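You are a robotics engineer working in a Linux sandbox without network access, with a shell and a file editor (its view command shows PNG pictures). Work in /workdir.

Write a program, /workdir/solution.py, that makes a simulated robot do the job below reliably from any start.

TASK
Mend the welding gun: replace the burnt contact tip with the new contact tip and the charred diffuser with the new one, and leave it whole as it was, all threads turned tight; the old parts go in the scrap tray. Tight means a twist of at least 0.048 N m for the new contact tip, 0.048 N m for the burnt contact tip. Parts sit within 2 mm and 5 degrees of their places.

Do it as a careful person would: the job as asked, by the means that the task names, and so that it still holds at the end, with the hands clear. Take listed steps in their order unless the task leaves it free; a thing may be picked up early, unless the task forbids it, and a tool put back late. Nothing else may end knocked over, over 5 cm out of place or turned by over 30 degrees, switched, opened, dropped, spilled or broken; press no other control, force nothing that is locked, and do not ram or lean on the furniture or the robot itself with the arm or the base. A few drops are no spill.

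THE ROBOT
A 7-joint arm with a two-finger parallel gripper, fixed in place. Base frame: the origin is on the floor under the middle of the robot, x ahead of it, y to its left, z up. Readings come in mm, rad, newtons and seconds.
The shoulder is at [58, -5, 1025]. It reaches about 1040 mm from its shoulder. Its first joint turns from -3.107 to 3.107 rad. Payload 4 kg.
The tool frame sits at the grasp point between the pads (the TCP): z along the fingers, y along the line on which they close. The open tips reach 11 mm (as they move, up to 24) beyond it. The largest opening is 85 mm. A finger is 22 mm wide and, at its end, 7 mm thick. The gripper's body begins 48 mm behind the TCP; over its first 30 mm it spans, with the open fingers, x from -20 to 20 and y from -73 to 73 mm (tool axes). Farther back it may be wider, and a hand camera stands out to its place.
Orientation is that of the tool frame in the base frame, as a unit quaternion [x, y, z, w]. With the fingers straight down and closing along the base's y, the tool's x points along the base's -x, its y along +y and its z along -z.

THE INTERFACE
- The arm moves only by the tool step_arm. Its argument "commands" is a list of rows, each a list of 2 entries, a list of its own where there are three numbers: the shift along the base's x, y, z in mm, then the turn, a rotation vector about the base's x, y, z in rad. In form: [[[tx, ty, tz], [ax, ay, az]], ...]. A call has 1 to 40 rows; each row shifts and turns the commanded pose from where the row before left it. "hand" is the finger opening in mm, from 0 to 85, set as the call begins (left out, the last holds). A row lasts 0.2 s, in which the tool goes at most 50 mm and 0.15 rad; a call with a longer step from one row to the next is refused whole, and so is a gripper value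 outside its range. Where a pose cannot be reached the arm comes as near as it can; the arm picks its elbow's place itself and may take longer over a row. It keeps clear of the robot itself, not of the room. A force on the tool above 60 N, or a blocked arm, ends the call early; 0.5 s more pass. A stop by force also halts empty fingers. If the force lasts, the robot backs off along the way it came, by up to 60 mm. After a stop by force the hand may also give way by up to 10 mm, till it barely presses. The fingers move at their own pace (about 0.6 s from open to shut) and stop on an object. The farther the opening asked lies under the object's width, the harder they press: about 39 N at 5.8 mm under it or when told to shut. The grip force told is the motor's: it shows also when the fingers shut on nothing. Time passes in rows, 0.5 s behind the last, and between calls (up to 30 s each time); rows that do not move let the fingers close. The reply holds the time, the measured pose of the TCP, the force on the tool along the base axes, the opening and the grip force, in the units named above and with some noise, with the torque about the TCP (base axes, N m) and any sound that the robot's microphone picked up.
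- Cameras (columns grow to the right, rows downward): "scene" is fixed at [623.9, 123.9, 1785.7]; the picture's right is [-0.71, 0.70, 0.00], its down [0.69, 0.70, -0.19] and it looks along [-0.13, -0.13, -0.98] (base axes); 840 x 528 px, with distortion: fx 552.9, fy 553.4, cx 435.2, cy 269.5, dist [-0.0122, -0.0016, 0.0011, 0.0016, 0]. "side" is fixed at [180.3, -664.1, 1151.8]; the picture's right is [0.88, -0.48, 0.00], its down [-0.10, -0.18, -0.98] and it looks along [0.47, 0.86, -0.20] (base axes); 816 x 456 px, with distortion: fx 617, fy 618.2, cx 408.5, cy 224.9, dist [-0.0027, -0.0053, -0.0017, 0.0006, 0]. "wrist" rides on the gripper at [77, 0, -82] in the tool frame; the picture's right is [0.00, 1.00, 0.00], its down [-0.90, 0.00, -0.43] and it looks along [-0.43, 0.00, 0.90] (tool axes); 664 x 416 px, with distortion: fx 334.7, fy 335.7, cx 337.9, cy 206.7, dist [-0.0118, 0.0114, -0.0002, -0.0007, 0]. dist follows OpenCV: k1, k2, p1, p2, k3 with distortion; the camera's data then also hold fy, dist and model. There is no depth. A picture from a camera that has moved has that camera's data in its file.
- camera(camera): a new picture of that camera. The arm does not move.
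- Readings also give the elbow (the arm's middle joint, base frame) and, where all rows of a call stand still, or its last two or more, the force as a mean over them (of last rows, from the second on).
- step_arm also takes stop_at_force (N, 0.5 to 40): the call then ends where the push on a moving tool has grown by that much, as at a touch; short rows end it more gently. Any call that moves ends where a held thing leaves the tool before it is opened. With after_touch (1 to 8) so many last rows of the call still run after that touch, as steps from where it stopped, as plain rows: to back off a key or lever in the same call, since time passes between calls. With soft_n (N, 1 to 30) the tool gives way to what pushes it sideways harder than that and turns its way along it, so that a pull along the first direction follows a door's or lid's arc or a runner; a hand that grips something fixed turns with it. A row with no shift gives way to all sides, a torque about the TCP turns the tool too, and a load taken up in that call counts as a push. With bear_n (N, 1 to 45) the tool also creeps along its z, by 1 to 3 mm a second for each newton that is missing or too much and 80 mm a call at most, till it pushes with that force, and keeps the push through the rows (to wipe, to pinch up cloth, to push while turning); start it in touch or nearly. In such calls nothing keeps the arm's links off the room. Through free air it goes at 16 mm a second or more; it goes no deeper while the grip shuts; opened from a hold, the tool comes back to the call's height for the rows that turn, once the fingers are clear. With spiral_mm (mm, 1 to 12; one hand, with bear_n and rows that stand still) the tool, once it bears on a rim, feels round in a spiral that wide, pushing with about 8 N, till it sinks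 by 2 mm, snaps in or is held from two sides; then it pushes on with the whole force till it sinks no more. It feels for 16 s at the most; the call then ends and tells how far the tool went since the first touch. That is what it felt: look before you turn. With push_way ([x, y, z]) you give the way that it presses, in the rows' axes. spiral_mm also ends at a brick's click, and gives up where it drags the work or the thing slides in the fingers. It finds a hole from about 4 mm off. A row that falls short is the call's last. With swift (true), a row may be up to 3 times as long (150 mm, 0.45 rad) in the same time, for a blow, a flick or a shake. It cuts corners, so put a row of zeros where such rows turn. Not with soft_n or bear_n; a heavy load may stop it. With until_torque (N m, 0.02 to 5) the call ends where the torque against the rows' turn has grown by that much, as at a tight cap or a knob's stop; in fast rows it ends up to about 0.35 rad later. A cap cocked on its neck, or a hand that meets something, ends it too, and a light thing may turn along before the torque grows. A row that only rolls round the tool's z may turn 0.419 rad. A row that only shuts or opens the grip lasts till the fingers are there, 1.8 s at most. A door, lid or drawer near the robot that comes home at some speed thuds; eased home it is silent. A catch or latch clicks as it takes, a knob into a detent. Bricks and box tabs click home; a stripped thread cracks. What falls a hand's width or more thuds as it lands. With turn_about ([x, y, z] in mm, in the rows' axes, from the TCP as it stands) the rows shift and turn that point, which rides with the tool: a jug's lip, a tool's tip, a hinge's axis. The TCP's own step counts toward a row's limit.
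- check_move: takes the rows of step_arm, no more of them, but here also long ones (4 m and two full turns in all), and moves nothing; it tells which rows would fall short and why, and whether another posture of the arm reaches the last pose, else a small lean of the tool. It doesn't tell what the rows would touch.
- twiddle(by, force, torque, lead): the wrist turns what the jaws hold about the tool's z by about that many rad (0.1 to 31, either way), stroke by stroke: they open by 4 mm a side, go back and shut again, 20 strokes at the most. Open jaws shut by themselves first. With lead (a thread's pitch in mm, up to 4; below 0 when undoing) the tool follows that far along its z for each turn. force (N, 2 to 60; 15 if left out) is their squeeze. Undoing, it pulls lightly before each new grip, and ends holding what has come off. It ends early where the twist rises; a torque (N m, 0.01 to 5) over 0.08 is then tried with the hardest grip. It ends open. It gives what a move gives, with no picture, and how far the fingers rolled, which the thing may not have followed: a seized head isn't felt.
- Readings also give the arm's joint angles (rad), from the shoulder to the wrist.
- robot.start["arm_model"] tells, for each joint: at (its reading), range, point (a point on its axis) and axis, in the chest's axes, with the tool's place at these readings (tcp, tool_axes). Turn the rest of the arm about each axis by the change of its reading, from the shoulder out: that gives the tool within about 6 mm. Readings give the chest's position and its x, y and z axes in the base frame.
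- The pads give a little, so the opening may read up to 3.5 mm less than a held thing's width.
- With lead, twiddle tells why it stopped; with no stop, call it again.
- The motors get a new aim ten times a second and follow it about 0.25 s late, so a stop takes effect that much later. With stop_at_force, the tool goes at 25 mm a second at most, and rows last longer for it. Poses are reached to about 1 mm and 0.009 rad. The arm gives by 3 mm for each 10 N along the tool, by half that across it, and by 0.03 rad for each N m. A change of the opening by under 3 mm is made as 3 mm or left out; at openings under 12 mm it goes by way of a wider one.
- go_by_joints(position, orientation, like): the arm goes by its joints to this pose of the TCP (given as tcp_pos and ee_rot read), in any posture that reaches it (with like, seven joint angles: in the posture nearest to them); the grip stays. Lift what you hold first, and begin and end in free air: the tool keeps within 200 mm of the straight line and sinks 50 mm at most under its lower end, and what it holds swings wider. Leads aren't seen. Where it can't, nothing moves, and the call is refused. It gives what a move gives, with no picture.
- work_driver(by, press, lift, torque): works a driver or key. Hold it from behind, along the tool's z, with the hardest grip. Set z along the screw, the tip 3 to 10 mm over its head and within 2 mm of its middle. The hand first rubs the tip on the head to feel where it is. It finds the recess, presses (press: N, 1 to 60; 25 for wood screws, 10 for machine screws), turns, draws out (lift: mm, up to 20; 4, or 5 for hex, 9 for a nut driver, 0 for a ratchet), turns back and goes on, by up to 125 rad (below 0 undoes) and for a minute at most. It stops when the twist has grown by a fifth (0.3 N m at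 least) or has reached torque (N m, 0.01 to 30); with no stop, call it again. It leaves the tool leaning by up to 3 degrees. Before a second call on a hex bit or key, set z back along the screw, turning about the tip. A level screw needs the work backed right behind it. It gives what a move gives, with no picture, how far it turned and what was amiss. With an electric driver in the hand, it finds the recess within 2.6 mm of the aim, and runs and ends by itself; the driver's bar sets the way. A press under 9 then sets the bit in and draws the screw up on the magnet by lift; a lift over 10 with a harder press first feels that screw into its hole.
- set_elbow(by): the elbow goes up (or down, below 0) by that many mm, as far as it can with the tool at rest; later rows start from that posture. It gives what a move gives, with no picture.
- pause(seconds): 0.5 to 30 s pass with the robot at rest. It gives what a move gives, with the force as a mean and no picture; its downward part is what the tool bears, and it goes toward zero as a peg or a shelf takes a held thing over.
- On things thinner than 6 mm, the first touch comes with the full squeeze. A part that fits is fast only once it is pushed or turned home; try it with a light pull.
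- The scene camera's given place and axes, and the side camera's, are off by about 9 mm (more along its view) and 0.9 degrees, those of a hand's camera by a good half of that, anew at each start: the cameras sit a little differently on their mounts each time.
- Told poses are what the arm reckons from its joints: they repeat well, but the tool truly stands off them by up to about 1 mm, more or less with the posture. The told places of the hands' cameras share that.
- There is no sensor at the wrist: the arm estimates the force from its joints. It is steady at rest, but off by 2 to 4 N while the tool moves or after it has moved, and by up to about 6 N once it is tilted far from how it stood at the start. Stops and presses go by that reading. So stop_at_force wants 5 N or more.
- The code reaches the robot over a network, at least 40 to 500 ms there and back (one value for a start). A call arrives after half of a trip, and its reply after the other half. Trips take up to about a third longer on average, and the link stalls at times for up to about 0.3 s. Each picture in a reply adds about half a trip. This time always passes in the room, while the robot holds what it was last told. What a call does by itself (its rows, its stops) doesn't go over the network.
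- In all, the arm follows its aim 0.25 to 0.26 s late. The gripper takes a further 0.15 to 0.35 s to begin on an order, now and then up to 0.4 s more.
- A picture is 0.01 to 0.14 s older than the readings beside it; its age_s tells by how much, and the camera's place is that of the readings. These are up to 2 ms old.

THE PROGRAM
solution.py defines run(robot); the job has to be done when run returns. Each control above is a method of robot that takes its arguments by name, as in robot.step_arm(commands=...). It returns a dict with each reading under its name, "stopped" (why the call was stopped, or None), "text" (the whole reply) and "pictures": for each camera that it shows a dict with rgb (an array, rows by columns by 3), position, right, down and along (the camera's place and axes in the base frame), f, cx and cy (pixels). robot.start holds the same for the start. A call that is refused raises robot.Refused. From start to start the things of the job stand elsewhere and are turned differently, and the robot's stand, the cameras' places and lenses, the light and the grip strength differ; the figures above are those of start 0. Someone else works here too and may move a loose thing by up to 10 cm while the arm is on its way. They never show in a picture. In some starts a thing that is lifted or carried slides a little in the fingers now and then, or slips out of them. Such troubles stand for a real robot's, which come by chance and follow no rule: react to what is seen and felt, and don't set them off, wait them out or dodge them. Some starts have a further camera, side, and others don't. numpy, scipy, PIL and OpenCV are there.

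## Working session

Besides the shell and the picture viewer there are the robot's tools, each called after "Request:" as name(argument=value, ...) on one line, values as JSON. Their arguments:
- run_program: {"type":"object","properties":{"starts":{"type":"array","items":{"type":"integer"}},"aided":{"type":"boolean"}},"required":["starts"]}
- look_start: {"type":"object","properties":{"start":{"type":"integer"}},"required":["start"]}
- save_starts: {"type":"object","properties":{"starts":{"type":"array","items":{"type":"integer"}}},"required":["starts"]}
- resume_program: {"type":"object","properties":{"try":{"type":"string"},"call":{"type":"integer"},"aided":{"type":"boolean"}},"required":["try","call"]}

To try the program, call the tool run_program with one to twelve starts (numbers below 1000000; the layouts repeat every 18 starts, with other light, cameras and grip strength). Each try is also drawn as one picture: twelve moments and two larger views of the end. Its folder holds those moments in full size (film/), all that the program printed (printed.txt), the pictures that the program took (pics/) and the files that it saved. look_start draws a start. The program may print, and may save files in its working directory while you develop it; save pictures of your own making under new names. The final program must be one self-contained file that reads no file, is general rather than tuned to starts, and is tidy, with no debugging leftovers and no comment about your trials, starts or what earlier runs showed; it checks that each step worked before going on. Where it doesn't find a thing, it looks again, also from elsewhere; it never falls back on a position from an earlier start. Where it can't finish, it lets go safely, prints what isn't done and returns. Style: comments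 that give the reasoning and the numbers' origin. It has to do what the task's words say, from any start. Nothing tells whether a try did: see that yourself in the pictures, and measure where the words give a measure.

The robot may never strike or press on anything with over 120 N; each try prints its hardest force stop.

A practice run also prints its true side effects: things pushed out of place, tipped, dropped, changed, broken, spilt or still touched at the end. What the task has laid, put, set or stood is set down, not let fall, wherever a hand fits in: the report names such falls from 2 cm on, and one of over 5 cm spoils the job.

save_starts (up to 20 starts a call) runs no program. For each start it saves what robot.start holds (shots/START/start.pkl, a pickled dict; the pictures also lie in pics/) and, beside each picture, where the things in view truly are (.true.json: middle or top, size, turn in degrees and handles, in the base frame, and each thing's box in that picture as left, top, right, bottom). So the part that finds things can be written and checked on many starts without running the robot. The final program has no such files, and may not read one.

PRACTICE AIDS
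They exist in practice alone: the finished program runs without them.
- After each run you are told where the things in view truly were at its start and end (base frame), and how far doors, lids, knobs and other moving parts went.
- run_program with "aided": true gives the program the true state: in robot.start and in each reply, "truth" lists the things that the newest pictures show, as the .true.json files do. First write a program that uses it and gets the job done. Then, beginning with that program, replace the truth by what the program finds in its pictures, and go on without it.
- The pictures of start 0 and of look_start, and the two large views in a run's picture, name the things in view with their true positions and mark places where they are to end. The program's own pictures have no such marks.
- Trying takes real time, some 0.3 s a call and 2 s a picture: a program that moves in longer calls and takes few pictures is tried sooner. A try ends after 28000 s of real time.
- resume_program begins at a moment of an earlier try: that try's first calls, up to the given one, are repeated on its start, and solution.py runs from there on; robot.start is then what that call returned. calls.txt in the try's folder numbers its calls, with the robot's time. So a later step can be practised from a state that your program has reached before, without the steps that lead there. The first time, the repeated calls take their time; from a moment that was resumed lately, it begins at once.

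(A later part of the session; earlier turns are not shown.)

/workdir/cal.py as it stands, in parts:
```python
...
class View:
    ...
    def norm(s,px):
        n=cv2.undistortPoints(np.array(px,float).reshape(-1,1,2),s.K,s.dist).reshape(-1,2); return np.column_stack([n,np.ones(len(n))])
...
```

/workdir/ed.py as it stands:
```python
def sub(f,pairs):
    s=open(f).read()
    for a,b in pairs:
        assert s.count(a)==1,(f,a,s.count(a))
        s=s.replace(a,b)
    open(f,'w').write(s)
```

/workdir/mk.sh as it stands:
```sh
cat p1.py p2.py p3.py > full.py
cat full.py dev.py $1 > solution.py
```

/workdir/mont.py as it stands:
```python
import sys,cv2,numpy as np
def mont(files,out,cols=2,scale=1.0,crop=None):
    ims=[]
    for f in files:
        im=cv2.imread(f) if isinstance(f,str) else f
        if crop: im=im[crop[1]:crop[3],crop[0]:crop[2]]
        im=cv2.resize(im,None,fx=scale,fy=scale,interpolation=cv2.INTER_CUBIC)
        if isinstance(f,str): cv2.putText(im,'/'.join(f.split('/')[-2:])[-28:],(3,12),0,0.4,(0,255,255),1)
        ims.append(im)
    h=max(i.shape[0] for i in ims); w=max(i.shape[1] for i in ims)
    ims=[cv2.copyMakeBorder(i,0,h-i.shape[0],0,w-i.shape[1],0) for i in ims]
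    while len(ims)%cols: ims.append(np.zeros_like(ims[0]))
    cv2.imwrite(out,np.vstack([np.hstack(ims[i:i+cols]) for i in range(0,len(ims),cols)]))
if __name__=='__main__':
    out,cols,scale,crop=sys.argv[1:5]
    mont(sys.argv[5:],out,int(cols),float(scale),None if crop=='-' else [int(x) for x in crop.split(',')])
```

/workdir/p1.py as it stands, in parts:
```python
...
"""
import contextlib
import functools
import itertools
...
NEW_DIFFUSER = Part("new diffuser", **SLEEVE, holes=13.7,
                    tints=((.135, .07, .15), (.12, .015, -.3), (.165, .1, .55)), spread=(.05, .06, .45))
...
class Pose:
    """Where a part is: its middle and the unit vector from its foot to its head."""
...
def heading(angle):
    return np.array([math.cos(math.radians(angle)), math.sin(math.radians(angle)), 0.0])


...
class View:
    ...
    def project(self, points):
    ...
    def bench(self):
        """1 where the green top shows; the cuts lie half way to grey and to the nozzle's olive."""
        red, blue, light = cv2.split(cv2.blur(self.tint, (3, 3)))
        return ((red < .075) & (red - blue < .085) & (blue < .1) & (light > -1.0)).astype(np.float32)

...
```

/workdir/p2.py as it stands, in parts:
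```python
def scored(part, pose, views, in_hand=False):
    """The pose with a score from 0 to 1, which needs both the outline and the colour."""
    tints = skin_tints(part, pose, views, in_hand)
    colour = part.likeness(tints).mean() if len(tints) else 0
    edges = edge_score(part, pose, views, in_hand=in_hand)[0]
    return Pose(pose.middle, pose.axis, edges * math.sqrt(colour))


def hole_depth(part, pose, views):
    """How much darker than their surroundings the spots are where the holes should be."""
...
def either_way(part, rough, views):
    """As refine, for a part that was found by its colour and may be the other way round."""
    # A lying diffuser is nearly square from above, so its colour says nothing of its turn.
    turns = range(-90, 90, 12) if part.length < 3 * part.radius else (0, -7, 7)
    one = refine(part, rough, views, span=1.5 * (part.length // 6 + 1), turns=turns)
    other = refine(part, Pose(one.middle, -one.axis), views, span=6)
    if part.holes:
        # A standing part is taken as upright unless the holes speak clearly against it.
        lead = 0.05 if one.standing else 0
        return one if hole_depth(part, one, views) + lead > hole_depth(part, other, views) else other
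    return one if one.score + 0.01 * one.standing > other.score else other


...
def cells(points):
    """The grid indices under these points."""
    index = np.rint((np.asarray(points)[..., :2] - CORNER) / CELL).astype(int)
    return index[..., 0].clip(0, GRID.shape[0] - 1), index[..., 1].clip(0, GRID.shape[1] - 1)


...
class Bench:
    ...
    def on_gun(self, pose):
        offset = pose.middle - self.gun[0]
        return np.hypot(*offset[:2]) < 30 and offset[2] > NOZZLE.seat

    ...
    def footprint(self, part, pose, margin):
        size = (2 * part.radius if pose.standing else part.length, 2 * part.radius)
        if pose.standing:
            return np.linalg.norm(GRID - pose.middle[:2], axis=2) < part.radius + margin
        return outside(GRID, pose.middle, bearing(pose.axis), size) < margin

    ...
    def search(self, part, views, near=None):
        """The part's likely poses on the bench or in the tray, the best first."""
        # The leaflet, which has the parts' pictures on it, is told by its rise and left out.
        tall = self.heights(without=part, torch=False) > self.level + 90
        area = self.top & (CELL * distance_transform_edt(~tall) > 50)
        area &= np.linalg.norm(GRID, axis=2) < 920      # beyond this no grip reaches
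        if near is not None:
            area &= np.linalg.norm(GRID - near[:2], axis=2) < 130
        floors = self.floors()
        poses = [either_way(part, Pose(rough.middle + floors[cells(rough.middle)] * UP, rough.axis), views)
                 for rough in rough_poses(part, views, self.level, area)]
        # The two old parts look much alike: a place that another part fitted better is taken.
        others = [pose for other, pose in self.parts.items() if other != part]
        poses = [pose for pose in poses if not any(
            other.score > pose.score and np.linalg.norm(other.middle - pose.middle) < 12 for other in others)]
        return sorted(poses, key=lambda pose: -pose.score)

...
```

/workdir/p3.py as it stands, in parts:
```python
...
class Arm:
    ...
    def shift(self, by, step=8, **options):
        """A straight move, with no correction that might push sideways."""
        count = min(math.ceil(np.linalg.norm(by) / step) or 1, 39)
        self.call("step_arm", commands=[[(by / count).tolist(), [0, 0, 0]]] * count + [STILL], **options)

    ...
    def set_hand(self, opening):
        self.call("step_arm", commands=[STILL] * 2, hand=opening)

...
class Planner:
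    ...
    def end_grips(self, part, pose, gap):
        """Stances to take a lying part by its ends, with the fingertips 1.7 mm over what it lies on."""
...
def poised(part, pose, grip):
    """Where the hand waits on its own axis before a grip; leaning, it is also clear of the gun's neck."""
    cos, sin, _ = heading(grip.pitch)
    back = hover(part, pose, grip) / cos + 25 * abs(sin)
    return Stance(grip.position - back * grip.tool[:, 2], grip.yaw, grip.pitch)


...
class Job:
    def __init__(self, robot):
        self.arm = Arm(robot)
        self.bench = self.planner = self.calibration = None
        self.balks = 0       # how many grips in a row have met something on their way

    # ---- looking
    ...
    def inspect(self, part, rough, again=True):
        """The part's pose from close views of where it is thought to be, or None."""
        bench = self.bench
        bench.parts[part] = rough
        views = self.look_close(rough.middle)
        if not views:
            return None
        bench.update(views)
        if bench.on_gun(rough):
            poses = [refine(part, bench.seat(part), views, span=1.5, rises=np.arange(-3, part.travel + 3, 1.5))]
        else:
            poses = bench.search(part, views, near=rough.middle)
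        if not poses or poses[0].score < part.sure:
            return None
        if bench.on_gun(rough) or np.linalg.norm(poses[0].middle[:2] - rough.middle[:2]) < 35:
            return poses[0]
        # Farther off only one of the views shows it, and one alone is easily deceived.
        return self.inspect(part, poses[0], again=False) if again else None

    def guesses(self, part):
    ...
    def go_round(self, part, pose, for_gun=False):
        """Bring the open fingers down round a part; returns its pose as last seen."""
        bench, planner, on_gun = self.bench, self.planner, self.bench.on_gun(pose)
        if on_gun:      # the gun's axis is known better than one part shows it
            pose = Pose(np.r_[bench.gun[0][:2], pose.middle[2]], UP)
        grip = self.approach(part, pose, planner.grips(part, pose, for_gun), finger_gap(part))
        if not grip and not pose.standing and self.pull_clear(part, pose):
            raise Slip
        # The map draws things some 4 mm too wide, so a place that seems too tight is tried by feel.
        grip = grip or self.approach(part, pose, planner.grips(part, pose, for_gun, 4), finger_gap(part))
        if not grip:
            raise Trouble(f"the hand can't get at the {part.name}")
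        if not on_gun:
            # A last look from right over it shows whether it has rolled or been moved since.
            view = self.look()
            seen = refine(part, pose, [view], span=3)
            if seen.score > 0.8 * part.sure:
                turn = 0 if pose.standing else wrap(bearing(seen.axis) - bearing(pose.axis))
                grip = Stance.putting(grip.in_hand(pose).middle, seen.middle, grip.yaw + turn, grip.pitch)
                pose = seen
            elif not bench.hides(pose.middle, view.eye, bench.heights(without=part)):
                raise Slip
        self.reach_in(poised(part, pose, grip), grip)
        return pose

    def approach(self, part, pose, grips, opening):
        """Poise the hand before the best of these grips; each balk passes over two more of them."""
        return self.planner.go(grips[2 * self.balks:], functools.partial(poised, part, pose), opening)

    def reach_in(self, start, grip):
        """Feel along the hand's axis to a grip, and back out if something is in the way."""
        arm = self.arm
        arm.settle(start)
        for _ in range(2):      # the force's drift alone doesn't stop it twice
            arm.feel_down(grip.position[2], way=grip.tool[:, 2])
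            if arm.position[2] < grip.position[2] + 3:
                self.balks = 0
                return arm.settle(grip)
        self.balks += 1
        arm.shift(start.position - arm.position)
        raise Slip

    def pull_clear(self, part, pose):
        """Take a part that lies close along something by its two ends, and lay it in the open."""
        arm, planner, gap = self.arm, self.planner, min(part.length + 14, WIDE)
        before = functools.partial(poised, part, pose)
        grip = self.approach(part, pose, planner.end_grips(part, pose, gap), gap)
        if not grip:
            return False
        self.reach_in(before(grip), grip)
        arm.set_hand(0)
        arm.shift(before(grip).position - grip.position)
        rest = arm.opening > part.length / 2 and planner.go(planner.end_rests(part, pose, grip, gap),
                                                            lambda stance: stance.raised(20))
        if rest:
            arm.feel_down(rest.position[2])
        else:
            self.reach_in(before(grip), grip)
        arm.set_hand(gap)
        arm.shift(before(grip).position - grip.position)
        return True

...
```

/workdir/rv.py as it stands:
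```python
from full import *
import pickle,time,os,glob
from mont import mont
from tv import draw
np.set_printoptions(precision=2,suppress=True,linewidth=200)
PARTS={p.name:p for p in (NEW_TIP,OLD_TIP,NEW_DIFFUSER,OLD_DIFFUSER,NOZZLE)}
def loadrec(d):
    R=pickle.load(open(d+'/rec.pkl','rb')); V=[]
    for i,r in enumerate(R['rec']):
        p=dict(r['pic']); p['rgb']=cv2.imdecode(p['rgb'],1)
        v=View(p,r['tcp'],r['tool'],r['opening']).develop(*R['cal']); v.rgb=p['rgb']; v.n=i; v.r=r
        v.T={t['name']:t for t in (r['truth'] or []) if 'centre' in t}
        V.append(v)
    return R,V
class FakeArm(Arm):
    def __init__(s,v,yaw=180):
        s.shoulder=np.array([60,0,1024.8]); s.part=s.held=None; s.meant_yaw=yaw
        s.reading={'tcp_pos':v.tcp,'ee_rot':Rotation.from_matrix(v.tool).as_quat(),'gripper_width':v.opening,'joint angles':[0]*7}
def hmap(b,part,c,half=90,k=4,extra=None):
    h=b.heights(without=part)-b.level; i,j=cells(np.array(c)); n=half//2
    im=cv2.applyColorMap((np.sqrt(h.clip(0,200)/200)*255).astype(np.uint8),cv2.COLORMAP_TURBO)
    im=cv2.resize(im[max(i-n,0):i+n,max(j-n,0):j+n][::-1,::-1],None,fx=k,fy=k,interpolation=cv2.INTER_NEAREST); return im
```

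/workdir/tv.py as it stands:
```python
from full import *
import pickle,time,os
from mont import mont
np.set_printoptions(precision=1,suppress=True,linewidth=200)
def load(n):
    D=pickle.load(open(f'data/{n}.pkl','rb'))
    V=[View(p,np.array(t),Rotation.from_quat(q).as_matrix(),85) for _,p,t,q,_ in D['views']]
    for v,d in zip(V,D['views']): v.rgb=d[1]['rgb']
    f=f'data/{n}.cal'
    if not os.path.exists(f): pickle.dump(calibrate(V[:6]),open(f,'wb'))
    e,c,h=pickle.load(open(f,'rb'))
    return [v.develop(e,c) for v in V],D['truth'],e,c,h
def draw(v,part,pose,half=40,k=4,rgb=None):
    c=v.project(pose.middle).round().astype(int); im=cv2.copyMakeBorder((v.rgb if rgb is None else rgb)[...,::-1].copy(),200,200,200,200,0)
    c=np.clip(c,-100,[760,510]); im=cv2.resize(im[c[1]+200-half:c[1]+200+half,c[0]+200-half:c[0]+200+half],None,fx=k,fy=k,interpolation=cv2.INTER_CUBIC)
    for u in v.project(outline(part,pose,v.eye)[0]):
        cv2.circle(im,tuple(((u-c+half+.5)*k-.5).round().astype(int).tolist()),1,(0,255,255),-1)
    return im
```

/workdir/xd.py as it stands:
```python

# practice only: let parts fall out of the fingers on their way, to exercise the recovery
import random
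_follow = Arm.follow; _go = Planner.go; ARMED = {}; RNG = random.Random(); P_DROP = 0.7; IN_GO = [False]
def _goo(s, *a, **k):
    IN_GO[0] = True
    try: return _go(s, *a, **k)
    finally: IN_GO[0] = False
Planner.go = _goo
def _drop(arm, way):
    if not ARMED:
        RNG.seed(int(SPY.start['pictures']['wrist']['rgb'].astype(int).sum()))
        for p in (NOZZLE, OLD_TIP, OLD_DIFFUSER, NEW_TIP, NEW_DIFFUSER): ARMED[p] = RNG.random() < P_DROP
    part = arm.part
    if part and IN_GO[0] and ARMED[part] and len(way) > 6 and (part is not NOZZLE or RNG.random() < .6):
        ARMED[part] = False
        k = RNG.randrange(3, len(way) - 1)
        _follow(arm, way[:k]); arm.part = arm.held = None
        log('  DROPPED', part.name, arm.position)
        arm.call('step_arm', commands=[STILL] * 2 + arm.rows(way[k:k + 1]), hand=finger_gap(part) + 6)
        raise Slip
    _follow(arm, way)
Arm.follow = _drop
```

```bash
cd /workdir && cat > e4.py <<'E'
from ed import sub
sub('p1.py',[("import contextlib\n","import collections\nimport contextlib\n")])
sub('p3.py',[
("        self.balks = 0       # how many grips in a row have met something on their way\n",
 "        self.balks = collections.Counter()     # per part, the grips in a row that met something\n"),
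("        self.reach_in(poised(part, pose, grip), grip)\n        return pose\n","        self.reach_in(part, pose, grip)\n        return pose\n"),
("grips[2 * self.balks:]","grips[2 * self.balks[part]:]"),
('''    def reach_in(self, start, grip):
        """Feel along the hand's axis to a grip, and back out if something is in the way."""
        arm = self.arm
''','''    def reach_in(self, part, pose, grip):
        """Feel along the hand's axis to a grip, and back out if something is in the way."""
        arm, start = self.arm, poised(part, pose, grip)
'''),
("                self.balks = 0\n","                self.balks[part] = 0\n"),
("        self.balks += 1\n","        self.balks[part] += 1\n"),
('''        before = functools.partial(poised, part, pose)
        grip = self.approach(part, pose, planner.end_grips(part, pose, gap), gap)
        if not grip:
            return False
        self.reach_in(before(grip), grip)
        arm.set_hand(0)
        arm.shift(before(grip).position - grip.position)
''','''        grip = self.approach(part, pose, planner.end_grips(part, pose, gap), gap)
        if not grip:
            return False
        back = poised(part, pose, grip).position - grip.position
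        self.reach_in(part, pose, grip)
        arm.set_hand(0)
        arm.shift(back)
'''),
('''            self.reach_in(before(grip), grip)
        arm.set_hand(gap)
        arm.shift(before(grip).position - grip.position)
''','''            self.reach_in(part, pose, grip)
        arm.set_hand(gap)
        arm.shift(back)
'''),
])
E
python e4.py && sh mk.sh && python -c "import full"; cat t4.py; cat > a18.py <<'E'
import re,glob,pickle,numpy as np,collections
# true/false scores of close searches, from the recorded logs
S=collections.defaultdict(list)
for d in sorted(glob.glob('runs/02[56]_*')):
    try: R=pickle.load(open(d+'/rec.pkl','rb'))
    except Exception: continue
    for l in R['log']:
        if l[0]!='search' or l[3] is None: continue
        name,vs,res=l[1],l[2],l[7]
        T=None
        for i in vs:
            for t in R['rec'][i]['truth'] or []:
                if t['name']==name and 'centre' in t: T=t
        tr=[s for m,a,s in res if T and np.linalg.norm(m-T['centre'])<4]
        fa=[s for m,a,s in res if not T or np.linalg.norm((m-T['centre'])[:2])>45]
        if tr: S[name,'true','L' if 30<T['tilt']<150 else 'S'].append((round(max(tr),2),d[5:],vs))
        if fa: S[name,'false',''].append((round(max(fa),2),d[5:],vs))
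for k in sorted(S):
    v=sorted(S[k],key=lambda x:x[0],reverse=k[1]=='false')
    print(k,len(v),[(float(a),b,c) for a,b,c in v[:6]])
E
python a18.py
```

```text
"""Replay the searches of recorded runs with the present code."""
from rv import *
import sys
from multiprocessing import Pool
def one(d):
    R,V=loadrec(d); out=[]; b=None
    for L in R['log']:
        if L[0]!='search' or not L[2]: continue
        part=PARTS[L[1]]; vs=[V[i] for i in L[2]]
        if b is None: b=Bench(V[:6],L[4])
        b.level,b.gun,b.tray=L[4:7]; b.update(vs)
        T=[v.T[part.name] for v in V[:L[2][-1]+1] if part.name in v.T]
        T2=[v.T[part.name] for v in V[L[2][0]:] if part.name in v.T]
        T=(T2 or T)[0]; c=np.array(T['centre'])
        if L[3] is not None and np.linalg.norm(c[:2]-L[3][:2])>110: c=None
        P=b.search(part,vs,L[3]); 
        e=np.linalg.norm(P[0].middle-c) if P and c is not None else -1
        old=np.linalg.norm(L[7][0][0]-c) if L[7] and c is not None else -1
        s=P[0].score if P else 0
        flag='' if (0<=e<3.5 and s>part.sure+.03) or (e<0 and s<part.sure-.03) else '<<<'
        if flag or old>3.5: out.append('%s %s %s n%d true %s t%s err %.1f s %.2f | old %.1f %.2f %s'%(d[5:],part.name,L[2][0],len(vs),T['centre'],T['tilt'],e,s,old,L[7][0][2] if L[7] else 0,flag))
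    return out
if __name__=='__main__':
    ds=[d for pat in sys.argv[1:] for d in sorted(glob.glob('runs/%s*'%pat))]
    with Pool(2) as P:
        for o in P.imap(one,ds):
            for l in o: print(l)
('burnt contact tip', 'false', '') 33 [(0.36, '026_start42', [58, 59]), (0.33, '026_start42', [62, 63]), (0.32, '025_start36', [12, 13]), (0.32, '026_start36', [12, 13]), (0.3, '026_start42', [56, 57]), (0.28, '026_start40', [13, 14])]
('burnt contact tip', 'true', 'L') 13 [(0.28, '026_start42', [58, 59]), (0.37, '025_start36', [12, 13]), (0.37, '025_start42', [17, 18]), (0.38, '026_start45', [12, 13]), (0.39, '025_start42', [12, 13]), (0.39, '025_start42', [15, 16])]
('burnt contact tip', 'true', 'S') 15 [(0.4, '026_start41', [12, 13]), (0.43, '026_start36', [12, 13]), (0.44, '026_start37', [21, 22]), (0.44, '026_start37', [90, 91]), (0.44, '026_start40', [68, 69]), (0.46, '025_start39', [12, 13])]
('charred diffuser', 'false', '') 48 [(0.3, '026_start36', [57, 58]), (0.3, '026_start36', [70, 71]), (0.29, '026_start36', [53, 54]), (0.23, '025_start37', [23, 24]), (0.23, '026_start36', [19, 20]), (0.23, '026_start36', [27, 28])]
('charred diffuser', 'true', 'L') 4 [(0.38, '025_start43', [18, 19]), (0.39, '025_start36', [19, 20]), (0.4, '025_start36', [21, 22]), (0.45, '025_start43', [16, 17])]
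('charred diffuser', 'true', 'S') 27 [(0.16, '026_start36', [19, 20]), (0.22, '026_start36', [38, 39]), (0.23, '026_start36', [53, 54]), (0.26, '026_start36', [30, 31]), (0.26, '026_start36', [45, 46]), (0.26, '026_start36', [57, 58])]
('gas nozzle', 'false', '') 40 [(0.23, '026_start39', [35, 36]), (0.2, '025_start38', [11, 12]), (0.18, '026_start37', [82, 83]), (0.18, '026_start45', [32, 33]), (0.17, '025_start45', [46, 47]), (0.17, '025_start45', [58, 59])]
('gas nozzle', 'true', 'L') 19 [(0.28, '026_start38', [11, 12]), (0.29, '025_start38', [11, 12]), (0.29, '026_start37', [17, 18]), (0.29, '026_start37', [82, 83]), (0.32, '025_start38', [9, 10]), (0.32, '025_start45', [49, 50])]
('gas nozzle', 'true', 'S') 19 [(0.37, '026_start36', [99, 100]), (0.38, '025_start36', [10, 11]), (0.38, '025_start37', [9, 10]), (0.39, '025_start45', [32, 33]), (0.39, '026_start39', [10, 11]), (0.39, '026_start45', [32, 33])]
('new contact tip', 'false', '') 24 [(0.22, '025_start37', [58, 59]), (0.18, '026_start37', [63, 64]), (0.17, '026_start41', [32, 33]), (0.16, '026_start40', [51, 52]), (0.16, '026_start41', [34, 35]), (0.16, '026_start42', [34, 35])]
('new contact tip', 'true', 'L') 23 [(0.29, '026_start36', [83, 84]), (0.47, '026_start36', [80, 81]), (0.47, '026_start37', [63, 64]), (0.49, '025_start39', [25, 26]), (0.49, '025_start41', [29, 30]), (0.49, '026_start41', [29, 30])]
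('new diffuser', 'false', '') 16 [(0.44, '026_start42', [28, 29]), (0.39, '026_start40', [38, 39]), (0.39, '026_start40', [41, 42]), (0.23, '026_start37', [46, 47]), (0.2, '025_start37', [36, 37]), (0.2, '026_start37', [57, 58])]
('new diffuser', 'true', 'L') 5 [(0.21, '025_start37', [39, 40]), (0.36, '025_start37', [47, 48]), (0.53, '026_start40', [41, 42]), (0.54, '026_start40', [45, 46]), (0.56, '026_start37', [57, 58])]
('new diffuser', 'true', 'S') 11 [(0.5, '025_start41', [23, 24]), (0.5, '026_start36', [74, 75]), (0.52, '026_start41', [23, 24]), (0.52, '026_start45', [18, 19]), (0.53, '025_start37', [36, 37]), (0.53, '025_start45', [18, 19])]
```

```bash
cd /workdir && grep -n "new diffuser" runs/026_start42/log.txt | cut -c1-250 | head; echo; grep -n "new diffuser\|nozzle" runs/026_start40/log.txt | cut -c1-250 | head -30;  echo; grep -n "new diffuser" runs/025_start37/log.txt | cut -c1-250 | head -30
```

```text
5:   search new diffuser [0, 1, 2, 3, 4, 5] [([642.0, -185.0, 750.0], 'S1', (0.47)), ([644.0, -186.0, 749.0], 'L-171', (0.33)), ([799.0, 287.0, 749.0], 'L148', (0.29))] holes -0.01/-0.01
50:install #139 376s new diffuser
51:   search new diffuser [28, 29] [([641.0, -185.0, 750.0], 'S1', (0.53)), ([746.0, -111.0, 749.0], 'L-99', (0.44)), ([641.0, -186.0, 749.0], 'L79', (0.29))] holes 0.61/-0.02
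52:  inspect new diffuser -> (array([ 641.3, -185. ,  750.4]), '0.53', ' err [ 1.3  1.  -0.6] tilt 0')
53:take #145 389s new diffuser
54:   refine new diffuser [30] [ 641.6 -184.9  750.4] d [0.2 0.1 0. ] 0.52  err [ 1.6  1.1 -0.6] tilt 0
55:  grip new diffuser [ 641.7 -184.6  766.3] yaw 180 pitch 0 w 19.5 f 38 [ 0.   0.  15.9] -0
57:   in hand new diffuser 31 exp [ 0.   0.  15.9] -0.5 got [-0.4  0.  16.2] -0.4 0.34 true [-1.7  0.3 15.1] 1
61:   refine new diffuser [32, 33] [580.7  50.6 868.3] d [-0.1  0.1 -0.1] 0.51  err [ 0.7  0.6 -0.7] tilt 0
62:  inspect new diffuser -> (array([580.7,  50.6, 868.3]), '0.51', ' err [ 0.7  0.6 -0.7] tilt 0')

3:   refine gas nozzle [6, 7, 8] [679.9 199.4 873.9] d [-0.1  0.4  1.1] 0.50  err [-0.1 -0.6 -0.1] tilt 0
5:   search new diffuser [0, 1, 2, 3, 4, 5] [([585.0, 190.0, 751.0], 'S1', (0.54)), ([899.0, -77.0, 749.0], 'L-136', (0.3)), ([584.0, 189.0, 749.0], 'L103', (0.3))] holes -0.00/0.01
6:remove #23 46s gas nozzle
7:take #23 46s gas nozzle
8:  grip gas nozzle [679.9 199.  892.1] yaw 90 pitch 0 w 25.2 f 47 [-0.4 -0.  18.2] -0
11:  DROPPED gas nozzle [563.4 277.9 816.4]
12:LOST #33 76s gas nozzle
14:   search gas nozzle [9, 10] [([555.0, 325.0, 752.0], 'L102', (0.39)), ([560.0, 299.0, 778.0], 'S1', (0.18)), ([428.0, 260.0, 752.0], 'L-88', (0.13))] 
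15:   search gas nozzle [11, 12] [([555.0, 324.0, 752.0], 'L103', (0.33)), ([428.0, 293.0, 752.0], 'L-88', (0.17)), ([428.0, 395.0, 752.0], 'L89', (0.17))] 
16:  inspect gas nozzle -> (array([555. , 323.9, 752.4]), '0.33', ' err [ 0.  -0.1 -0.6] tilt 90')
17:  inspect gas nozzle -> (array([555. , 323.9, 752.4]), '0.33', ' err [ 0.  -0.1 -0.6] tilt 90')
54:install #163 456s new diffuser
55:   search new diffuser [38, 39] [([585.0, 191.0, 751.0], 'S1', (0.55)), ([562.0, 299.0, 749.0], 'L-77', (0.39)), ([559.0, 304.0, 749.0], 'L-25', (0.28))] holes 0.50/-0.00
56:  inspect new diffuser -> (array([584.7, 190.6, 750.9]), '0.55', ' err [-0.3 -0.4 -0.1] tilt 0')
57:take #170 470s new diffuser
58:   refine new diffuser [40] [584.6 190.8 750.9] d [-0.1  0.2  0. ] 0.53  err [-0.4 -0.2 -0.1] tilt 0
59:  grip new diffuser [584.4 191.2 767.6] yaw 330 pitch 0 w 18.7 f 46 [-0.3 -0.  16.7] 0
61:  DROPPED new diffuser [594.9 192.5 880.4]
63:LOST #184 495s new diffuser
65:   search new diffuser [41, 42] [([598.0, 192.0, 749.0], 'L-3', (0.53)), ([561.0, 299.0, 749.0], 'L-79', (0.39)), ([595.0, 193.0, 751.0], 'S1', (0.29))] holes 0.99/0.00
66:  inspect new diffuser -> (array([598.3, 191.5, 749.4]), '0.53', ' err [ 0.3 -0.5 -0.6] tilt 90')
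67:take #193 510s new diffuser
68:   refine new diffuser [43] [597.9 191.7 749.4] d [-0.4  0.1  0. ] 0.50  err [-0.1 -0.3 -0.6] tilt 90
69:  grip new diffuser [586.  192.  767.9] yaw 178 pitch -12 w 18.7 f 47 [ 7.8 -0.  20.5] 102
73:   in hand new diffuser 44 exp [ 7.8 -0.  20.5] 101.9 got [ 6.9  0.  21.7] 103.5 0.43 true [ 8.3 -0.6 20.3] 90
76:   search new diffuser [45, 46] [([599.0, 86.0, 749.0], 'L0', (0.54)), ([597.0, 86.0, 751.0], 'S-1', (0.26)), ([691.0, 57.0, 751.0], 'S1', (0.1))] holes 1.23/-0.01
77:  inspect new diffuser -> (array([598.7,  85.9, 749.4]), '0.54', ' err [-0.3 -0.1  0.4] tilt 90')
78:take #222 557s new diffuser
79:   refine new diffuser [47] [598.6  85.5 749.4] d [-0.2 -0.4  0. ] 0.49  err [-0.4 -0.5  0.4] tilt 90
80:  grip new diffuser [598.6  85.5 765.7] yaw 179 pitch 0 w 18.7 f 47 [ 0.1  0.  16.3] 90

4:   search new diffuser [0, 1, 2, 3, 4, 5] [([469.0, 187.0, 752.0], 'S1', (0.51)), ([468.0, 188.0, 750.0], 'L4', (0.3)), ([812.0, -25.0, 750.0], 'L5', (0.21))] holes -0.03/0.00
48:install #153 396s new diffuser
49:   search new diffuser [36, 37] [([469.0, 187.0, 752.0], 'S1', (0.53)), ([468.0, 188.0, 750.0], 'L160', (0.21)), ([373.0, 150.0, 750.0], 'L2', (0.2))] holes 0.36/-0.02
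50:  inspect new diffuser -> (array([468.9, 187.3, 751.9]), '0.53', ' err [-0.1  0.3  0.9] tilt 0')
51:take #159 406s new diffuser
52:   refine new diffuser [38] [468.7 187.4 751.9] d [-0.3  0.   0. ] 0.51  err [-0.3  0.4  0.9] tilt 0
53:  grip new diffuser [468.5 186.8 767.6] yaw 330 pitch 0 w 19.4 f 40 [ 0.2  0.  15.7] -0
55:  DROPPED new diffuser [569.6 163.2 945.6]
57:LOST #173 427s new diffuser
59:   search new diffuser [39, 40] [([559.0, 193.0, 752.0], 'S1', (0.24)), ([564.0, 194.0, 750.0], 'L118', (0.21)), ([566.0, 196.0, 752.0], 'S1', (0.19))] holes 0.02/-0.05
60:  inspect new diffuser -> None
62:   search new diffuser [41, 42, 43, 44, 45, 46] [([559.0, 193.0, 752.0], 'S1', (0.32)), ([564.0, 194.0, 750.0], 'L121', (0.27)), ([812.0, -26.0, 750.0], 'L6', (0.21))] holes 0.01/-0.01
63:   search new diffuser [47, 48] [([563.0, 194.0, 750.0], 'L32', (0.36)), ([561.0, 193.0, 752.0], 'S1', (0.24)), ([555.0, 123.0, 750.0], 'L9', (0.14))] holes 0.72/0.01
64:  inspect new diffuser -> (array([562.7, 194.4, 750.4]), '0.36', ' err [-0.3  0.4  0.4] tilt 90')
65:take #207 483s new diffuser
66:   refine new diffuser [49] [562.8 194.8 750.4] d [0.1 0.3 0. ] 0.37  err [-0.2  0.8  0.4] tilt 90
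67:  grip new diffuser [559.  192.5 767.2] yaw 213 pitch -0 w 19.1 f 41 [ 4.4  0.  16.8] 90
69:   in hand new diffuser 50 exp [ 4.4  0.  16.8] 90.1 got [ 3.4  0.  17.6] 87.5 0.38 true [ 3.  -0.6 18. ] 0
73:   refine new diffuser [51, 52] [630.1 150.3 869.6] d [ 0.1  0.4 -0.3] 0.48  err [0.1 0.3 0.6] tilt 0
74:  inspect new diffuser -> (array([630.1, 150.3, 869.6]), '0.48', ' err [0.1 0.3 0.6] tilt 0')
```

```bash
cd /workdir && cat > a19.py <<'E'
from rv import *
ims=[]
R,V=loadrec('runs/026_start42')
p=Pose(np.array([746,-111,749.]),heading(-99))
for i in (28,29): ims.append(draw(V[i],NEW_DIFFUSER,p,70,3)); print(scored(NEW_DIFFUSER,p,[V[i]]).score, V[i].project(p.middle))
R,V=loadrec('runs/026_start40')
p=Pose(np.array([562,299,749.]),heading(-77))
for i in (38,39): ims.append(draw(V[i],NEW_DIFFUSER,p,70,3)); print(scored(NEW_DIFFUSER,p,[V[i]]).score, V[i].project(p.middle))
mont(ims,'v/a.png',4,0.7)
E
python a19.py
```

```text
0.27620775599474584 [595.75  59.58]
0.0 [123.68 -28.39]
0.0 [224.12 307.51]
0.3789651945259142 [530.04  62.41]
```

View /workdir/v/a.png

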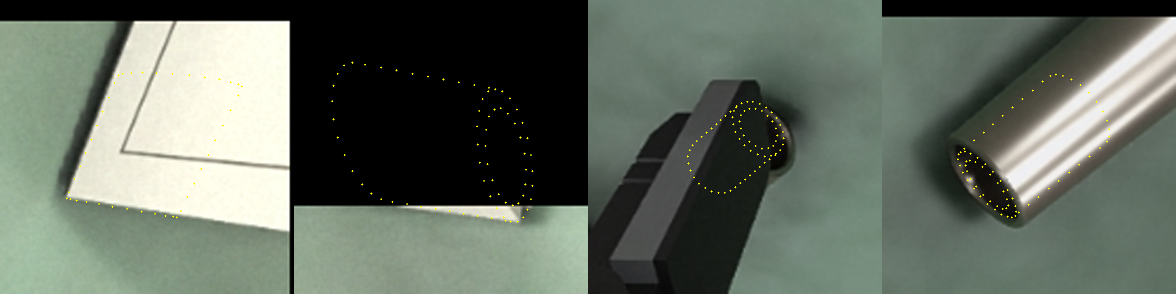

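```bash
cd /workdir && grep -h "search new diffuser \[[0-9]*, [0-9]*\]" runs/02[2-6]*/log.txt | sed -E 's/.*\] \[\(\[[^]]*\], .([A-Z0-9-]*)., \(([0-9.]*)\)\).*holes (.*)/\3 \2 \1/' | sort -n | head -20; python - <<'E'
import os; os.chdir('/workdir')
from rv import *
R,V=loadrec('runs/026_start42')
p=Pose(np.array([746,-111,749.]),heading(-99)); print(hole_depth(NEW_DIFFUSER,p,V[28:30]))
R,V=loadrec('runs/026_start40')
p=Pose(np.array([562,299,749.]),heading(-77)); print(hole_depth(NEW_DIFFUSER,p,V[38:40]))
E
```

```text
0.02/-0.05 0.24 S1
0.18/-0.01 0.5 S1
0.27/-0.00 0.5 S1
0.34/0.00 0.53 S1
0.36/-0.02 0.43 S1
0.36/-0.02 0.53 S1
0.39/-0.01 0.52 S1
0.40/-0.00 0.46 S1
0.41/-0.01 0.33 S1
0.44/-0.01 0.36 S1
0.48/-0.03 0.52 S1
0.50/-0.00 0.55 S1
0.50/-0.00 0.56 L-102
0.54/-0.00 0.55 S1
0.57/-0.03 0.53 S1
0.61/-0.02 0.53 S1
0.67/-0.01 0.53 S1
0.72/0.01 0.36 L32
0.73/-0.00 0.51 S1
0.74/-0.00 0.53 S1
0.011361569
0.004318863
```

```bash
cd /workdir && cat > e5.py <<'E'
from ed import sub
sub('p2.py',[
('''        lead = 0.05 if one.standing else 0
        return one if hole_depth(part, one, views) + lead > hole_depth(part, other, views) else other
''','''        depths = hole_depth(part, one, views), hole_depth(part, other, views)
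        best = one if depths[0] + 0.05 * one.standing > depths[1] else other
        # From near the holes are 0.2 deep or more. Other pale things, like the leaflet's corner, have none.
        return Pose(best.middle, best.axis, best.score * np.interp(max(depths), [.04, .12], [.6, 1]))
'''),
('''        # The two old parts look much alike: a place that another part fitted better is taken.
        others = [pose for other, pose in self.parts.items() if other != part]
        poses = [pose for pose in poses if not any(
            other.score > pose.score and np.linalg.norm(other.middle - pose.middle) < 12 for other in others)]
''','''        # The old parts look much alike, so the places where other parts were made out don't count.
        for other, there in self.parts.items():
            if other != part and there.score > other.sure and not self.on_gun(there):
                taken = self.footprint(other, there, 3)
                poses = [pose for pose in poses if not taken[cells(pose.middle)]]
'''),
])
sub('p3.py',[
('''        if not poses or poses[0].score < part.sure:
            return None
        if bench.on_gun(rough) or np.linalg.norm(poses[0].middle[:2] - rough.middle[:2]) < 35:
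            return poses[0]
        # Farther off only one of the views shows it, and one alone is easily deceived.
        return self.inspect(part, poses[0], again=False) if again else None
''','''        if not poses or poses[0].score < part.sure / 2:
            return None
        if bench.on_gun(rough) or np.linalg.norm(poses[0].middle[:2] - rough.middle[:2]) < 35:
            return poses[0] if poses[0].score > part.sure else None
        # Farther off only one of the views shows it, and one alone is easily deceived.
        return self.inspect(part, poses[0], again=False) if again else None
''')])
E
python e5.py && sh mk.sh && cat t3.py && timeout 550 python t3.py
```

```text
from tv import *
import sys
ims=[];crops=[]
for n in range(18,36):
    t0=time.time(); V,T,e,c,h=load(n); S=V[:6]; B=Bench(S,h); o=[]
    tr=lambda p:np.array(T[p.name]['centre'])
    R=[refine(NOZZLE,p,S,21,(-3,0,3)) for p in rough_poses(NOZZLE,S,h+96,B.top,False)]; R.sort(key=lambda p:-p.score)
    N=refine(NOZZLE,R[0],V[6:9],rises=np.arange(-4.5,5,1.5)); o+=['N',R[0].middle-tr(NOZZLE),np.array([p.score*100 for p in R]).round(),N.middle-tr(NOZZLE),'%.2f'%N.score]
    B.level=N.middle[2]-134; B.find_gun(N.middle); ok=B.find_tray(S); o+=[B.gun[1],'tray',ok,(B.tray[0]-T['scrap tray'].get('centre',T['scrap tray'].get('top')))[:2],(B.tray[1]-T['scrap tray']['yaw']+90)%180-90]
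    for part in (NEW_TIP,NEW_DIFFUSER):
        P=B.search(part,S); B.parts[part]=P[0]
        if n<24:
            for p in (P+P)[:3]:
                v=max(S,key=lambda v:-np.linalg.norm(v.project(p.middle)-[337,150])); crops.append(draw(v,part,p,24,5))
        o+=['|',P[0].middle-tr(part),round((bearing(-P[0].axis)-T[part.name]['yaw']+180)%360-180) if part is NEW_TIP else P[0].axis[2],np.array([p.score*100 for p in P[:3]]).round()]
    print(n,*o,'%.0fs'%(time.time()-t0))
    H=B.heights()-B.level; im=cv2.applyColorMap((np.sqrt(H/280)*255).astype(np.uint8),cv2.COLORMAP_VIRIDIS); im[~B.top]//=2
    i,j=cells(B.free_spot(NOZZLE)); cv2.circle(im,(int(j),int(i)),6,(0,0,255),-1); ims.append(im[::-1,::-1].copy())
mont(ims,'v/a.png',5,0.6)
mont(crops,'v/b.png',6)
18 N [-0.2 -0.1  0.3] [43. 10.  8.  6.  6.] [-0.1 -0.1  0.7] 0.44 89 tray True [0. 2.] 1.0 | [ 0.9 -0.1  0.7] 1 [45. 17. 17.] | [-1.  -0.5  0.7] 1.0 [31. 26. 17.] 10s
19 N [-0.6 -0.2  0.4] [50. 15. 14.  6.  4.] [-0.   0.1  0.7] 0.47 89 tray True [-1.  1.] 2.0 | [-0.3  0.2  0.7] 1 [61. 49. 49.] | [-1.6 -0.2 -0.8] 0.0 [32. 31. 19.] 9s
20 N [-0.4  0.4 -0. ] [47. 22. 19. 15. 15.] [-0.   0.3  0.9] 0.46 90 tray True [-3.  3.] 0.0 | [0.3 1.  0.9] 0 [57. 33. 33.] | [0.1 1.4 0.9] 1.0 [31. 31. 16.] 9s
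21 N [-0.2  1.   0.2] [44. 18. 13.  9.  3.] [-0.   0.8  1.1] 0.40 89 tray True [2. 6.] -2.0 | [0.5 2.  1.1] -1 [56. 45. 45.] | [2.6 2.4 1.1] 1.0 [30. 28. 18.] 9s
22 N [ 0.4  0.6 -0.5] [48. 14. 12. 10.  4.] [0.2 0.1 0.8] 0.43 88 tray True [1. 5.] 0.0 | [0.2 0.8 0.8] -1 [57. 29. 28.] | [0.4 0.9 0.8] -1.0 [31. 30. 21.] 10s
23 N [ 0.3 -0.1  0.8] [48. 23. 19. 16. 14.] [0.1 0.2 1.5] 0.46 89 tray True [-1.  6.] -1.0 | [1.2 0.2 1.5] -1 [53. 31. 27.] | [0.8 0.7 1.5] 1.0 [30. 29. 26.] 9s
24 N [-0.9  0.8  0.6] [46.  7.  5.  5.  3.] [-0.7  0.4  1.2] 0.44 90 tray True [-2.  2.] 0.0 | [-0.5  1.3  1.2] 0 [61. 45. 45.] | [ 0.4  0.1 -0.3] 0.0 [34. 31. 19.] 9s
25 N [-1.  -1.8  0.9] [44. 14. 12.  4.  3.] [-0.4 -1.3  0.2] 0.46 90 tray True [-4. -1.] 2.0 | [-1.4 -3.2  0.2] 1 [58. 40. 40.] | [-1.  -2.9  0.2] 1.0 [33. 30. 17.] 8s
26 N [ 1.3 -0.7 -0.4] [37. 20. 18. 17.  9.] [ 1.3 -0.9  0.5] 0.45 89 tray True [0. 2.] -3.0 | [ 1.  -1.5  0.5] 1 [58. 37. 34.] | [ 1.6 -1.6  0.5] 1.0 [32. 29. 18.] 9s
27 N [0.7 1.2 0. ] [48. 10. 10.  7.  6.] [0.6 1.2 0.7] 0.41 89 tray True [0. 4.] 2.0 | [1.6 1.5 0.7] 0 [58. 24. 24.] | [1.5 1.  0.7] 1.0 [31. 31. 25.] 9s
28 N [2.5 0.9 0.1] [44. 19. 12.  7.  5.] [1.3 0.3 1. ] 0.43 88 tray True [4. 4.] 1.0 | [3.1 0.3 1. ] 0 [53. 32. 32.] | [2.9 2.3 1. ] 1.0 [28. 26. 18.] 9s
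29 N [ 0.1 -0.1  0.2] [52. 15. 13. 11.  4.] [0.1 0.2 1.5] 0.47 90 tray True [-1.  2.] -1.0 | [0.4 0.  1.5] -89 [60. 49. 49.] | [-0.1 -0.   1.5] 1.0 [42. 33. 21.] 9s
30 N [-1.8 -0.7  0.1] [41. 15.  9.  9.  3.] [-0.7 -0.5  0.8] 0.45 90 tray True [-1.  3.] -2.0 | [-1.3 -0.2  0.8] 1 [53. 44. 44.] | [-0.9  0.5 -0.7] 0.0 [30. 28. 17.] 9s
31 N [-0.4  0.8  0. ] [46. 21. 17. 11. 10.] [-0.   0.7  0.8] 0.46 89 tray True [-3.  2.] -2.0 | [0.6 2.  0.8] -1 [54. 20. 20.] | [0.  0.1 0.8] 1.0 [28. 27. 17.] 9s
32 N [0.2 0.5 0.1] [45. 17.  7.  6.  3.] [-0.2  0.1 -0. ] 0.44 89 tray True [-1.  1.] 0.0 | [ 0.6  0.4 -0. ] -1 [55. 35. 34.] | [ 0.4 -0.7 -1.5] 0.0 [37. 31. 23.] 8s
33 N [-0.  -0.9 -0.4] [46. 19. 19. 13.  5.] [-0.1 -0.6  0.6] 0.48 89 tray True [-2.  1.] 2.0 | [ 0.1 -0.4  0.6] 0 [56. 35. 35.] | [-0.3 -0.6  0.6] 1.0 [33. 24. 22.] 8s
34 N [ 0.1 -0.5  0.2] [47. 14.  9.  4.  4.] [ 0.  -0.8  0.7] 0.45 90 tray True [0. 4.] -1.0 | [ 0.8 -0.4  0.7] 0 [57. 31. 31.] | [-0.2  0.1  0.7] 1.0 [30. 27. 18.] 8s
35 N [-0.4 -1.1  0.2] [48. 10. 10.  8.  3.] [-0.2 -0.4  0.5] 0.46 89 tray True [1. 1.] -2.0 | [-0.3 -1.   0.5] -90 [58. 37. 37.] | [-0.8 -0.5 -1. ] 0.0 [31. 31. 22.] 8s
```

```bash
cd /workdir && cat > e6.py <<'E'
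from ed import sub
sub('p2.py',[
('''        depths = hole_depth(part, one, views), hole_depth(part, other, views)
        best = one if depths[0] + 0.05 * one.standing > depths[1] else other
        # From near the holes are 0.2 deep or more. Other pale things, like the leaflet's corner, have none.
        return Pose(best.middle, best.axis, best.score * np.interp(max(depths), [.04, .12], [.6, 1]))
''','''        lead = 0.05 if one.standing else 0
        return one if hole_depth(part, one, views) + lead > hole_depth(part, other, views) else other
'''),
])
sub('p3.py',[
('''        if not poses or poses[0].score < part.sure / 2:
            return None
        if bench.on_gun(rough) or np.linalg.norm(poses[0].middle[:2] - rough.middle[:2]) < 35:
            return poses[0] if poses[0].score > part.sure else None
        # Farther off only one of the views shows it, and one alone is easily deceived.
        return self.inspect(part, poses[0], again=False) if again else None
''','''        if not poses or poses[0].score < part.sure / 2:
            return None
        best = poses[0]
        if np.linalg.norm(best.middle[:2] - rough.middle[:2]) > 35:
            # So far off only one of the views shows it, and one alone is easily deceived.
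            return self.inspect(part, best, again=False) if again else None
        # From near the holes are 0.18 deep or more; the leaflet's pale corner has none.
        plain = part.holes and not bench.on_gun(best) and hole_depth(part, best, views) < 0.06
        return best if best.score > part.sure and not plain else None
''')])
E
python e6.py && sh mk.sh xd.py && python -c "import full"
```

```text
(no output)
```

Request:
run_program(starts=[36,38,42,35,43,44,29], aided=true)

```text
start 36: the program ran to its end; ended at 924 s after 346 calls; force stops 0; side effects: wg old tip was dropped, not set down; picture: runs/027_start36/film.png
truly, at the start (base frame, mm): new diffuser middle [745.0, 43.0, 751.0], turned 163.0 degrees; new contact tip middle [564.0, 83.0, 746.0], turned -168.0 degrees; gas nozzle middle [680.0, 100.0, 874.0], turned -90.0 degrees; burnt contact tip middle [680.0, 100.0, 892.0], turned -90.0 degrees; scrap tray top [536.0, 230.0, 744.0], turned -111.0 degrees; scrap tray middle [536.0, 230.0, 754.0], turned -111.0 degrees
truly, at the end (base frame, mm): new diffuser middle [680.0, 100.0, 869.0], turned 162.0 degrees; new contact tip middle [680.0, 100.0, 892.0], turned -35.0 degrees; gas nozzle middle [680.0, 100.0, 874.0], turned -92.0 degrees; burnt contact tip middle [663.0, 102.0, 754.0], turned 15.0 degrees; charred diffuser middle [543.0, 250.0, 755.0], turned -115.0 degrees; scrap tray top [536.0, 230.0, 744.0], turned -111.0 degrees; scrap tray middle [536.0, 230.0, 754.0], turned -111.0 degrees
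Stopped: the hand can't get at the burnt contact tip. Not done: see that the old parts are in the tray.
cpu 39 elbow 1016 {'LOST': 3, 'LOOK_OVER': 1, '-> None': 2, 'take #': 10, 'snap': 1, 'thud': 3}

start 38: the program ran to its end; ended at 796 s after 315 calls; force stops 0; side effects: none; picture: runs/027_start38/film.png
truly, at the start (base frame, mm): new diffuser middle [578.0, 32.0, 751.0], turned -156.0 degrees; new contact tip middle [424.0, 119.0, 746.0], turned -176.0 degrees; gas nozzle middle [530.0, 100.0, 874.0], turned -90.0 degrees; burnt contact tip middle [530.0, 100.0, 892.0], turned -90.0 degrees; scrap tray top [391.0, 339.0, 744.0], turned -80.0 degrees
truly, at the end (base frame, mm): new diffuser middle [533.0, 95.0, 889.0], turned -115.0 degrees; new contact tip middle [424.0, 119.0, 746.0], turned -176.0 degrees; gas nozzle middle [480.0, 20.0, 753.0], turned 121.0 degrees; burnt contact tip middle [386.0, 362.0, 750.0], turned -75.0 degrees; charred diffuser middle [395.0, 310.0, 755.0], turned -105.0 degrees; scrap tray top [391.0, 339.0, 744.0], turned -80.0 degrees; leaflet middle [803.0, 186.0, 873.0], turned -96.0 degrees; scrap tray middle [391.0, 339.0, 754.0], turned -80.0 degrees
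Stopped: the new diffuser can't be found. Not done: put on the new diffuser; screw in the new tip; press the nozzle home; see that the old parts are in the tray.
cpu 50 elbow 1075 {'LOST': 4, 'LOOK_OVER': 3, '-> None': 10, 'take #': 6, 'thud': 4}

start 42: the program ran to its end; ended at 838 s after 319 calls; force stops 0; side effects: wg old diffuser was dropped, not set down; picture: runs/027_start42/film.png
truly, at the start (base frame, mm): new diffuser middle [640.0, -186.0, 751.0], turned 20.0 degrees; new contact tip middle [678.0, -111.0, 746.0], turned -70.0 degrees; gas nozzle middle [580.0, 50.0, 874.0], turned -90.0 degrees; burnt contact tip middle [580.0, 50.0, 892.0], turned -90.0 degrees; scrap tray top [446.0, 172.0, 744.0], turned -70.0 degrees; scrap tray middle [446.0, 172.0, 754.0], turned -70.0 degrees
truly, at the end (base frame, mm): new diffuser middle [580.0, 50.0, 869.0], turned 28.0 degrees; new contact tip middle [580.0, 50.0, 892.0], turned -98.0 degrees; gas nozzle middle [580.0, 50.0, 874.0], turned -82.0 degrees; burnt contact tip middle [436.0, 198.0, 750.0], turned 75.0 degrees; charred diffuser middle [496.0, 135.0, 754.0], turned -160.0 degrees; scrap tray top [446.0, 172.0, 744.0], turned -70.0 degrees; scrap tray middle [446.0, 172.0, 754.0], turned -70.0 degrees; leaflet middle [857.0, 76.0, 873.0], turned -97.0 degrees
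The gun is mended and the old parts are in the scrap tray.
cpu 33 elbow 1091 {'LOST': 3, 'take #': 8, 'snap': 1, 'thud': 2}

start 35: the program ran to its end; ended at 872 s after 361 calls; force stops 0; side effects: none; picture: runs/027_start35/film.png
truly, at the start (base frame, mm): new diffuser middle [548.0, 86.0, 751.0], turned 9.0 degrees; new contact tip middle [626.0, 142.0, 746.0], turned 176.0 degrees; gas nozzle middle [680.0, 150.0, 874.0], turned -90.0 degrees; burnt contact tip middle [680.0, 150.0, 892.0], turned -90.0 degrees; scrap tray top [563.0, 351.0, 744.0], turned -83.0 degrees
truly, at the end (base frame, mm): new diffuser middle [680.0, 150.0, 869.0], turned 9.0 degrees; new contact tip middle [680.0, 150.0, 892.0], turned 38.0 degrees; gas nozzle middle [680.0, 150.0, 874.0], turned -179.0 degrees; burnt contact tip middle [578.0, 327.0, 762.0], turned 31.0 degrees; charred diffuser middle [554.0, 373.0, 753.0], turned 45.0 degrees; scrap tray top [563.0, 351.0, 744.0], turned -83.0 degrees; scrap tray middle [563.0, 351.0, 754.0], turned -83.0 degrees
The gun is mended and the old parts are in the scrap tray.
cpu 37 elbow 1002 {'LOST': 4, 'take #': 9, 'snap': 1, 'thud': 4}

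start 43: the program ran to its end; ended at 497 s after 192 calls; force stops 0; side effects: none; picture: runs/027_start43/film.png
truly, at the start (base frame, mm): new diffuser middle [604.0, 110.0, 751.0], turned -149.0 degrees; new contact tip middle [669.0, 8.0, 746.0], turned 93.0 degrees; gas nozzle middle [530.0, 50.0, 874.0], turned -90.0 degrees; burnt contact tip middle [530.0, 50.0, 892.0], turned -90.0 degrees; scrap tray top [388.0, 257.0, 744.0], turned -102.0 degrees
truly, at the end (base frame, mm): new diffuser middle [556.0, 275.0, 749.0], turned 42.0 degrees; new contact tip middle [669.0, 8.0, 746.0], turned 93.0 degrees; gas nozzle middle [444.0, -60.0, 778.0], turned -90.0 degrees; burnt contact tip middle [395.0, 280.0, 762.0], turned -129.0 degrees; charred diffuser middle [377.0, 227.0, 755.0], turned 74.0 degrees; scrap tray top [388.0, 257.0, 744.0], turned -102.0 degrees; scrap tray middle [388.0, 257.0, 754.0], turned -102.0 degrees; leaflet middle [862.0, 99.0, 873.0], turned -90.0 degrees
Stopped: the hand can't get at the new diffuser. Not done: put on the new diffuser; screw in the new tip; press the nozzle home; see that the old parts are in the tray.
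cpu 27 elbow 1251 {'LOST': 2, 'LOOK_OVER': 1, '-> None': 1, 'take #': 6, 'thud': 1}

start 44: the program ran to its end; ended at 1004 s after 443 calls; force stops 0; side effects: none; picture: runs/027_start44/film.png
truly, at the start (base frame, mm): new diffuser middle [566.0, 145.0, 751.0], turned 140.0 degrees; new contact tip middle [495.0, 184.0, 746.0], turned 39.0 degrees; gas nozzle middle [580.0, 250.0, 874.0], turned -90.0 degrees; burnt contact tip middle [580.0, 250.0, 892.0], turned -90.0 degrees; scrap tray top [450.0, 336.0, 744.0], turned -77.0 degrees; leaflet middle [801.0, 191.0, 873.0], turned -80.0 degrees; scrap tray middle [450.0, 336.0, 754.0], turned -77.0 degrees
truly, at the end (base frame, mm): new diffuser middle [580.0, 250.0, 869.0], turned 18.0 degrees; new contact tip middle [580.0, 250.0, 892.0], turned 142.0 degrees; gas nozzle middle [580.0, 250.0, 874.0], turned -152.0 degrees; burnt contact tip middle [443.0, 365.0, 762.0], turned 114.0 degrees; charred diffuser middle [453.0, 307.0, 755.0], turned -46.0 degrees; scrap tray top [450.0, 336.0, 744.0], turned -77.0 degrees; leaflet middle [801.0, 191.0, 873.0], turned -80.0 degrees; scrap tray middle [450.0, 336.0, 754.0], turned -77.0 degrees
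The gun is mended and the old parts are in the scrap tray.
cpu 44 elbow 990 {'LOST': 4, 'LOOK_OVER': 1, '-> None': 1, 'take #': 11, 'snap': 1, 'thud': 4}

start 29: the program ran to its end; ended at 1281 s after 571 calls; force stops 0; side effects: none; picture: runs/027_start29/film.png
truly, at the start (base frame, mm): new diffuser middle [753.0, -14.0, 751.0], turned -159.0 degrees; new contact tip middle [533.0, 94.0, 746.0], turned -5.0 degrees; gas nozzle middle [630.0, 50.0, 874.0], turned -90.0 degrees; burnt contact tip middle [630.0, 50.0, 892.0], turned -90.0 degrees; scrap tray top [483.0, 308.0, 744.0], turned -69.0 degrees; scrap tray middle [483.0, 308.0, 754.0], turned -69.0 degrees
truly, at the end (base frame, mm): new diffuser middle [630.0, 50.0, 869.0], turned 88.0 degrees; new contact tip middle [630.0, 50.0, 892.0], turned -129.0 degrees; gas nozzle middle [630.0, 50.0, 874.0], turned -177.0 degrees; scrap tray top [483.0, 308.0, 744.0], turned -69.0 degrees; scrap tray middle [483.0, 308.0, 754.0], turned -69.0 degrees
The gun is mended and the old parts are in the scrap tray.
cpu 57 elbow 977 {'LOST': 9, 'LOOK_OVER': 2, 'left the tool': 1, '-> None': 2, 'take #': 16, 'snap': 1, 'thud': 5}
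```

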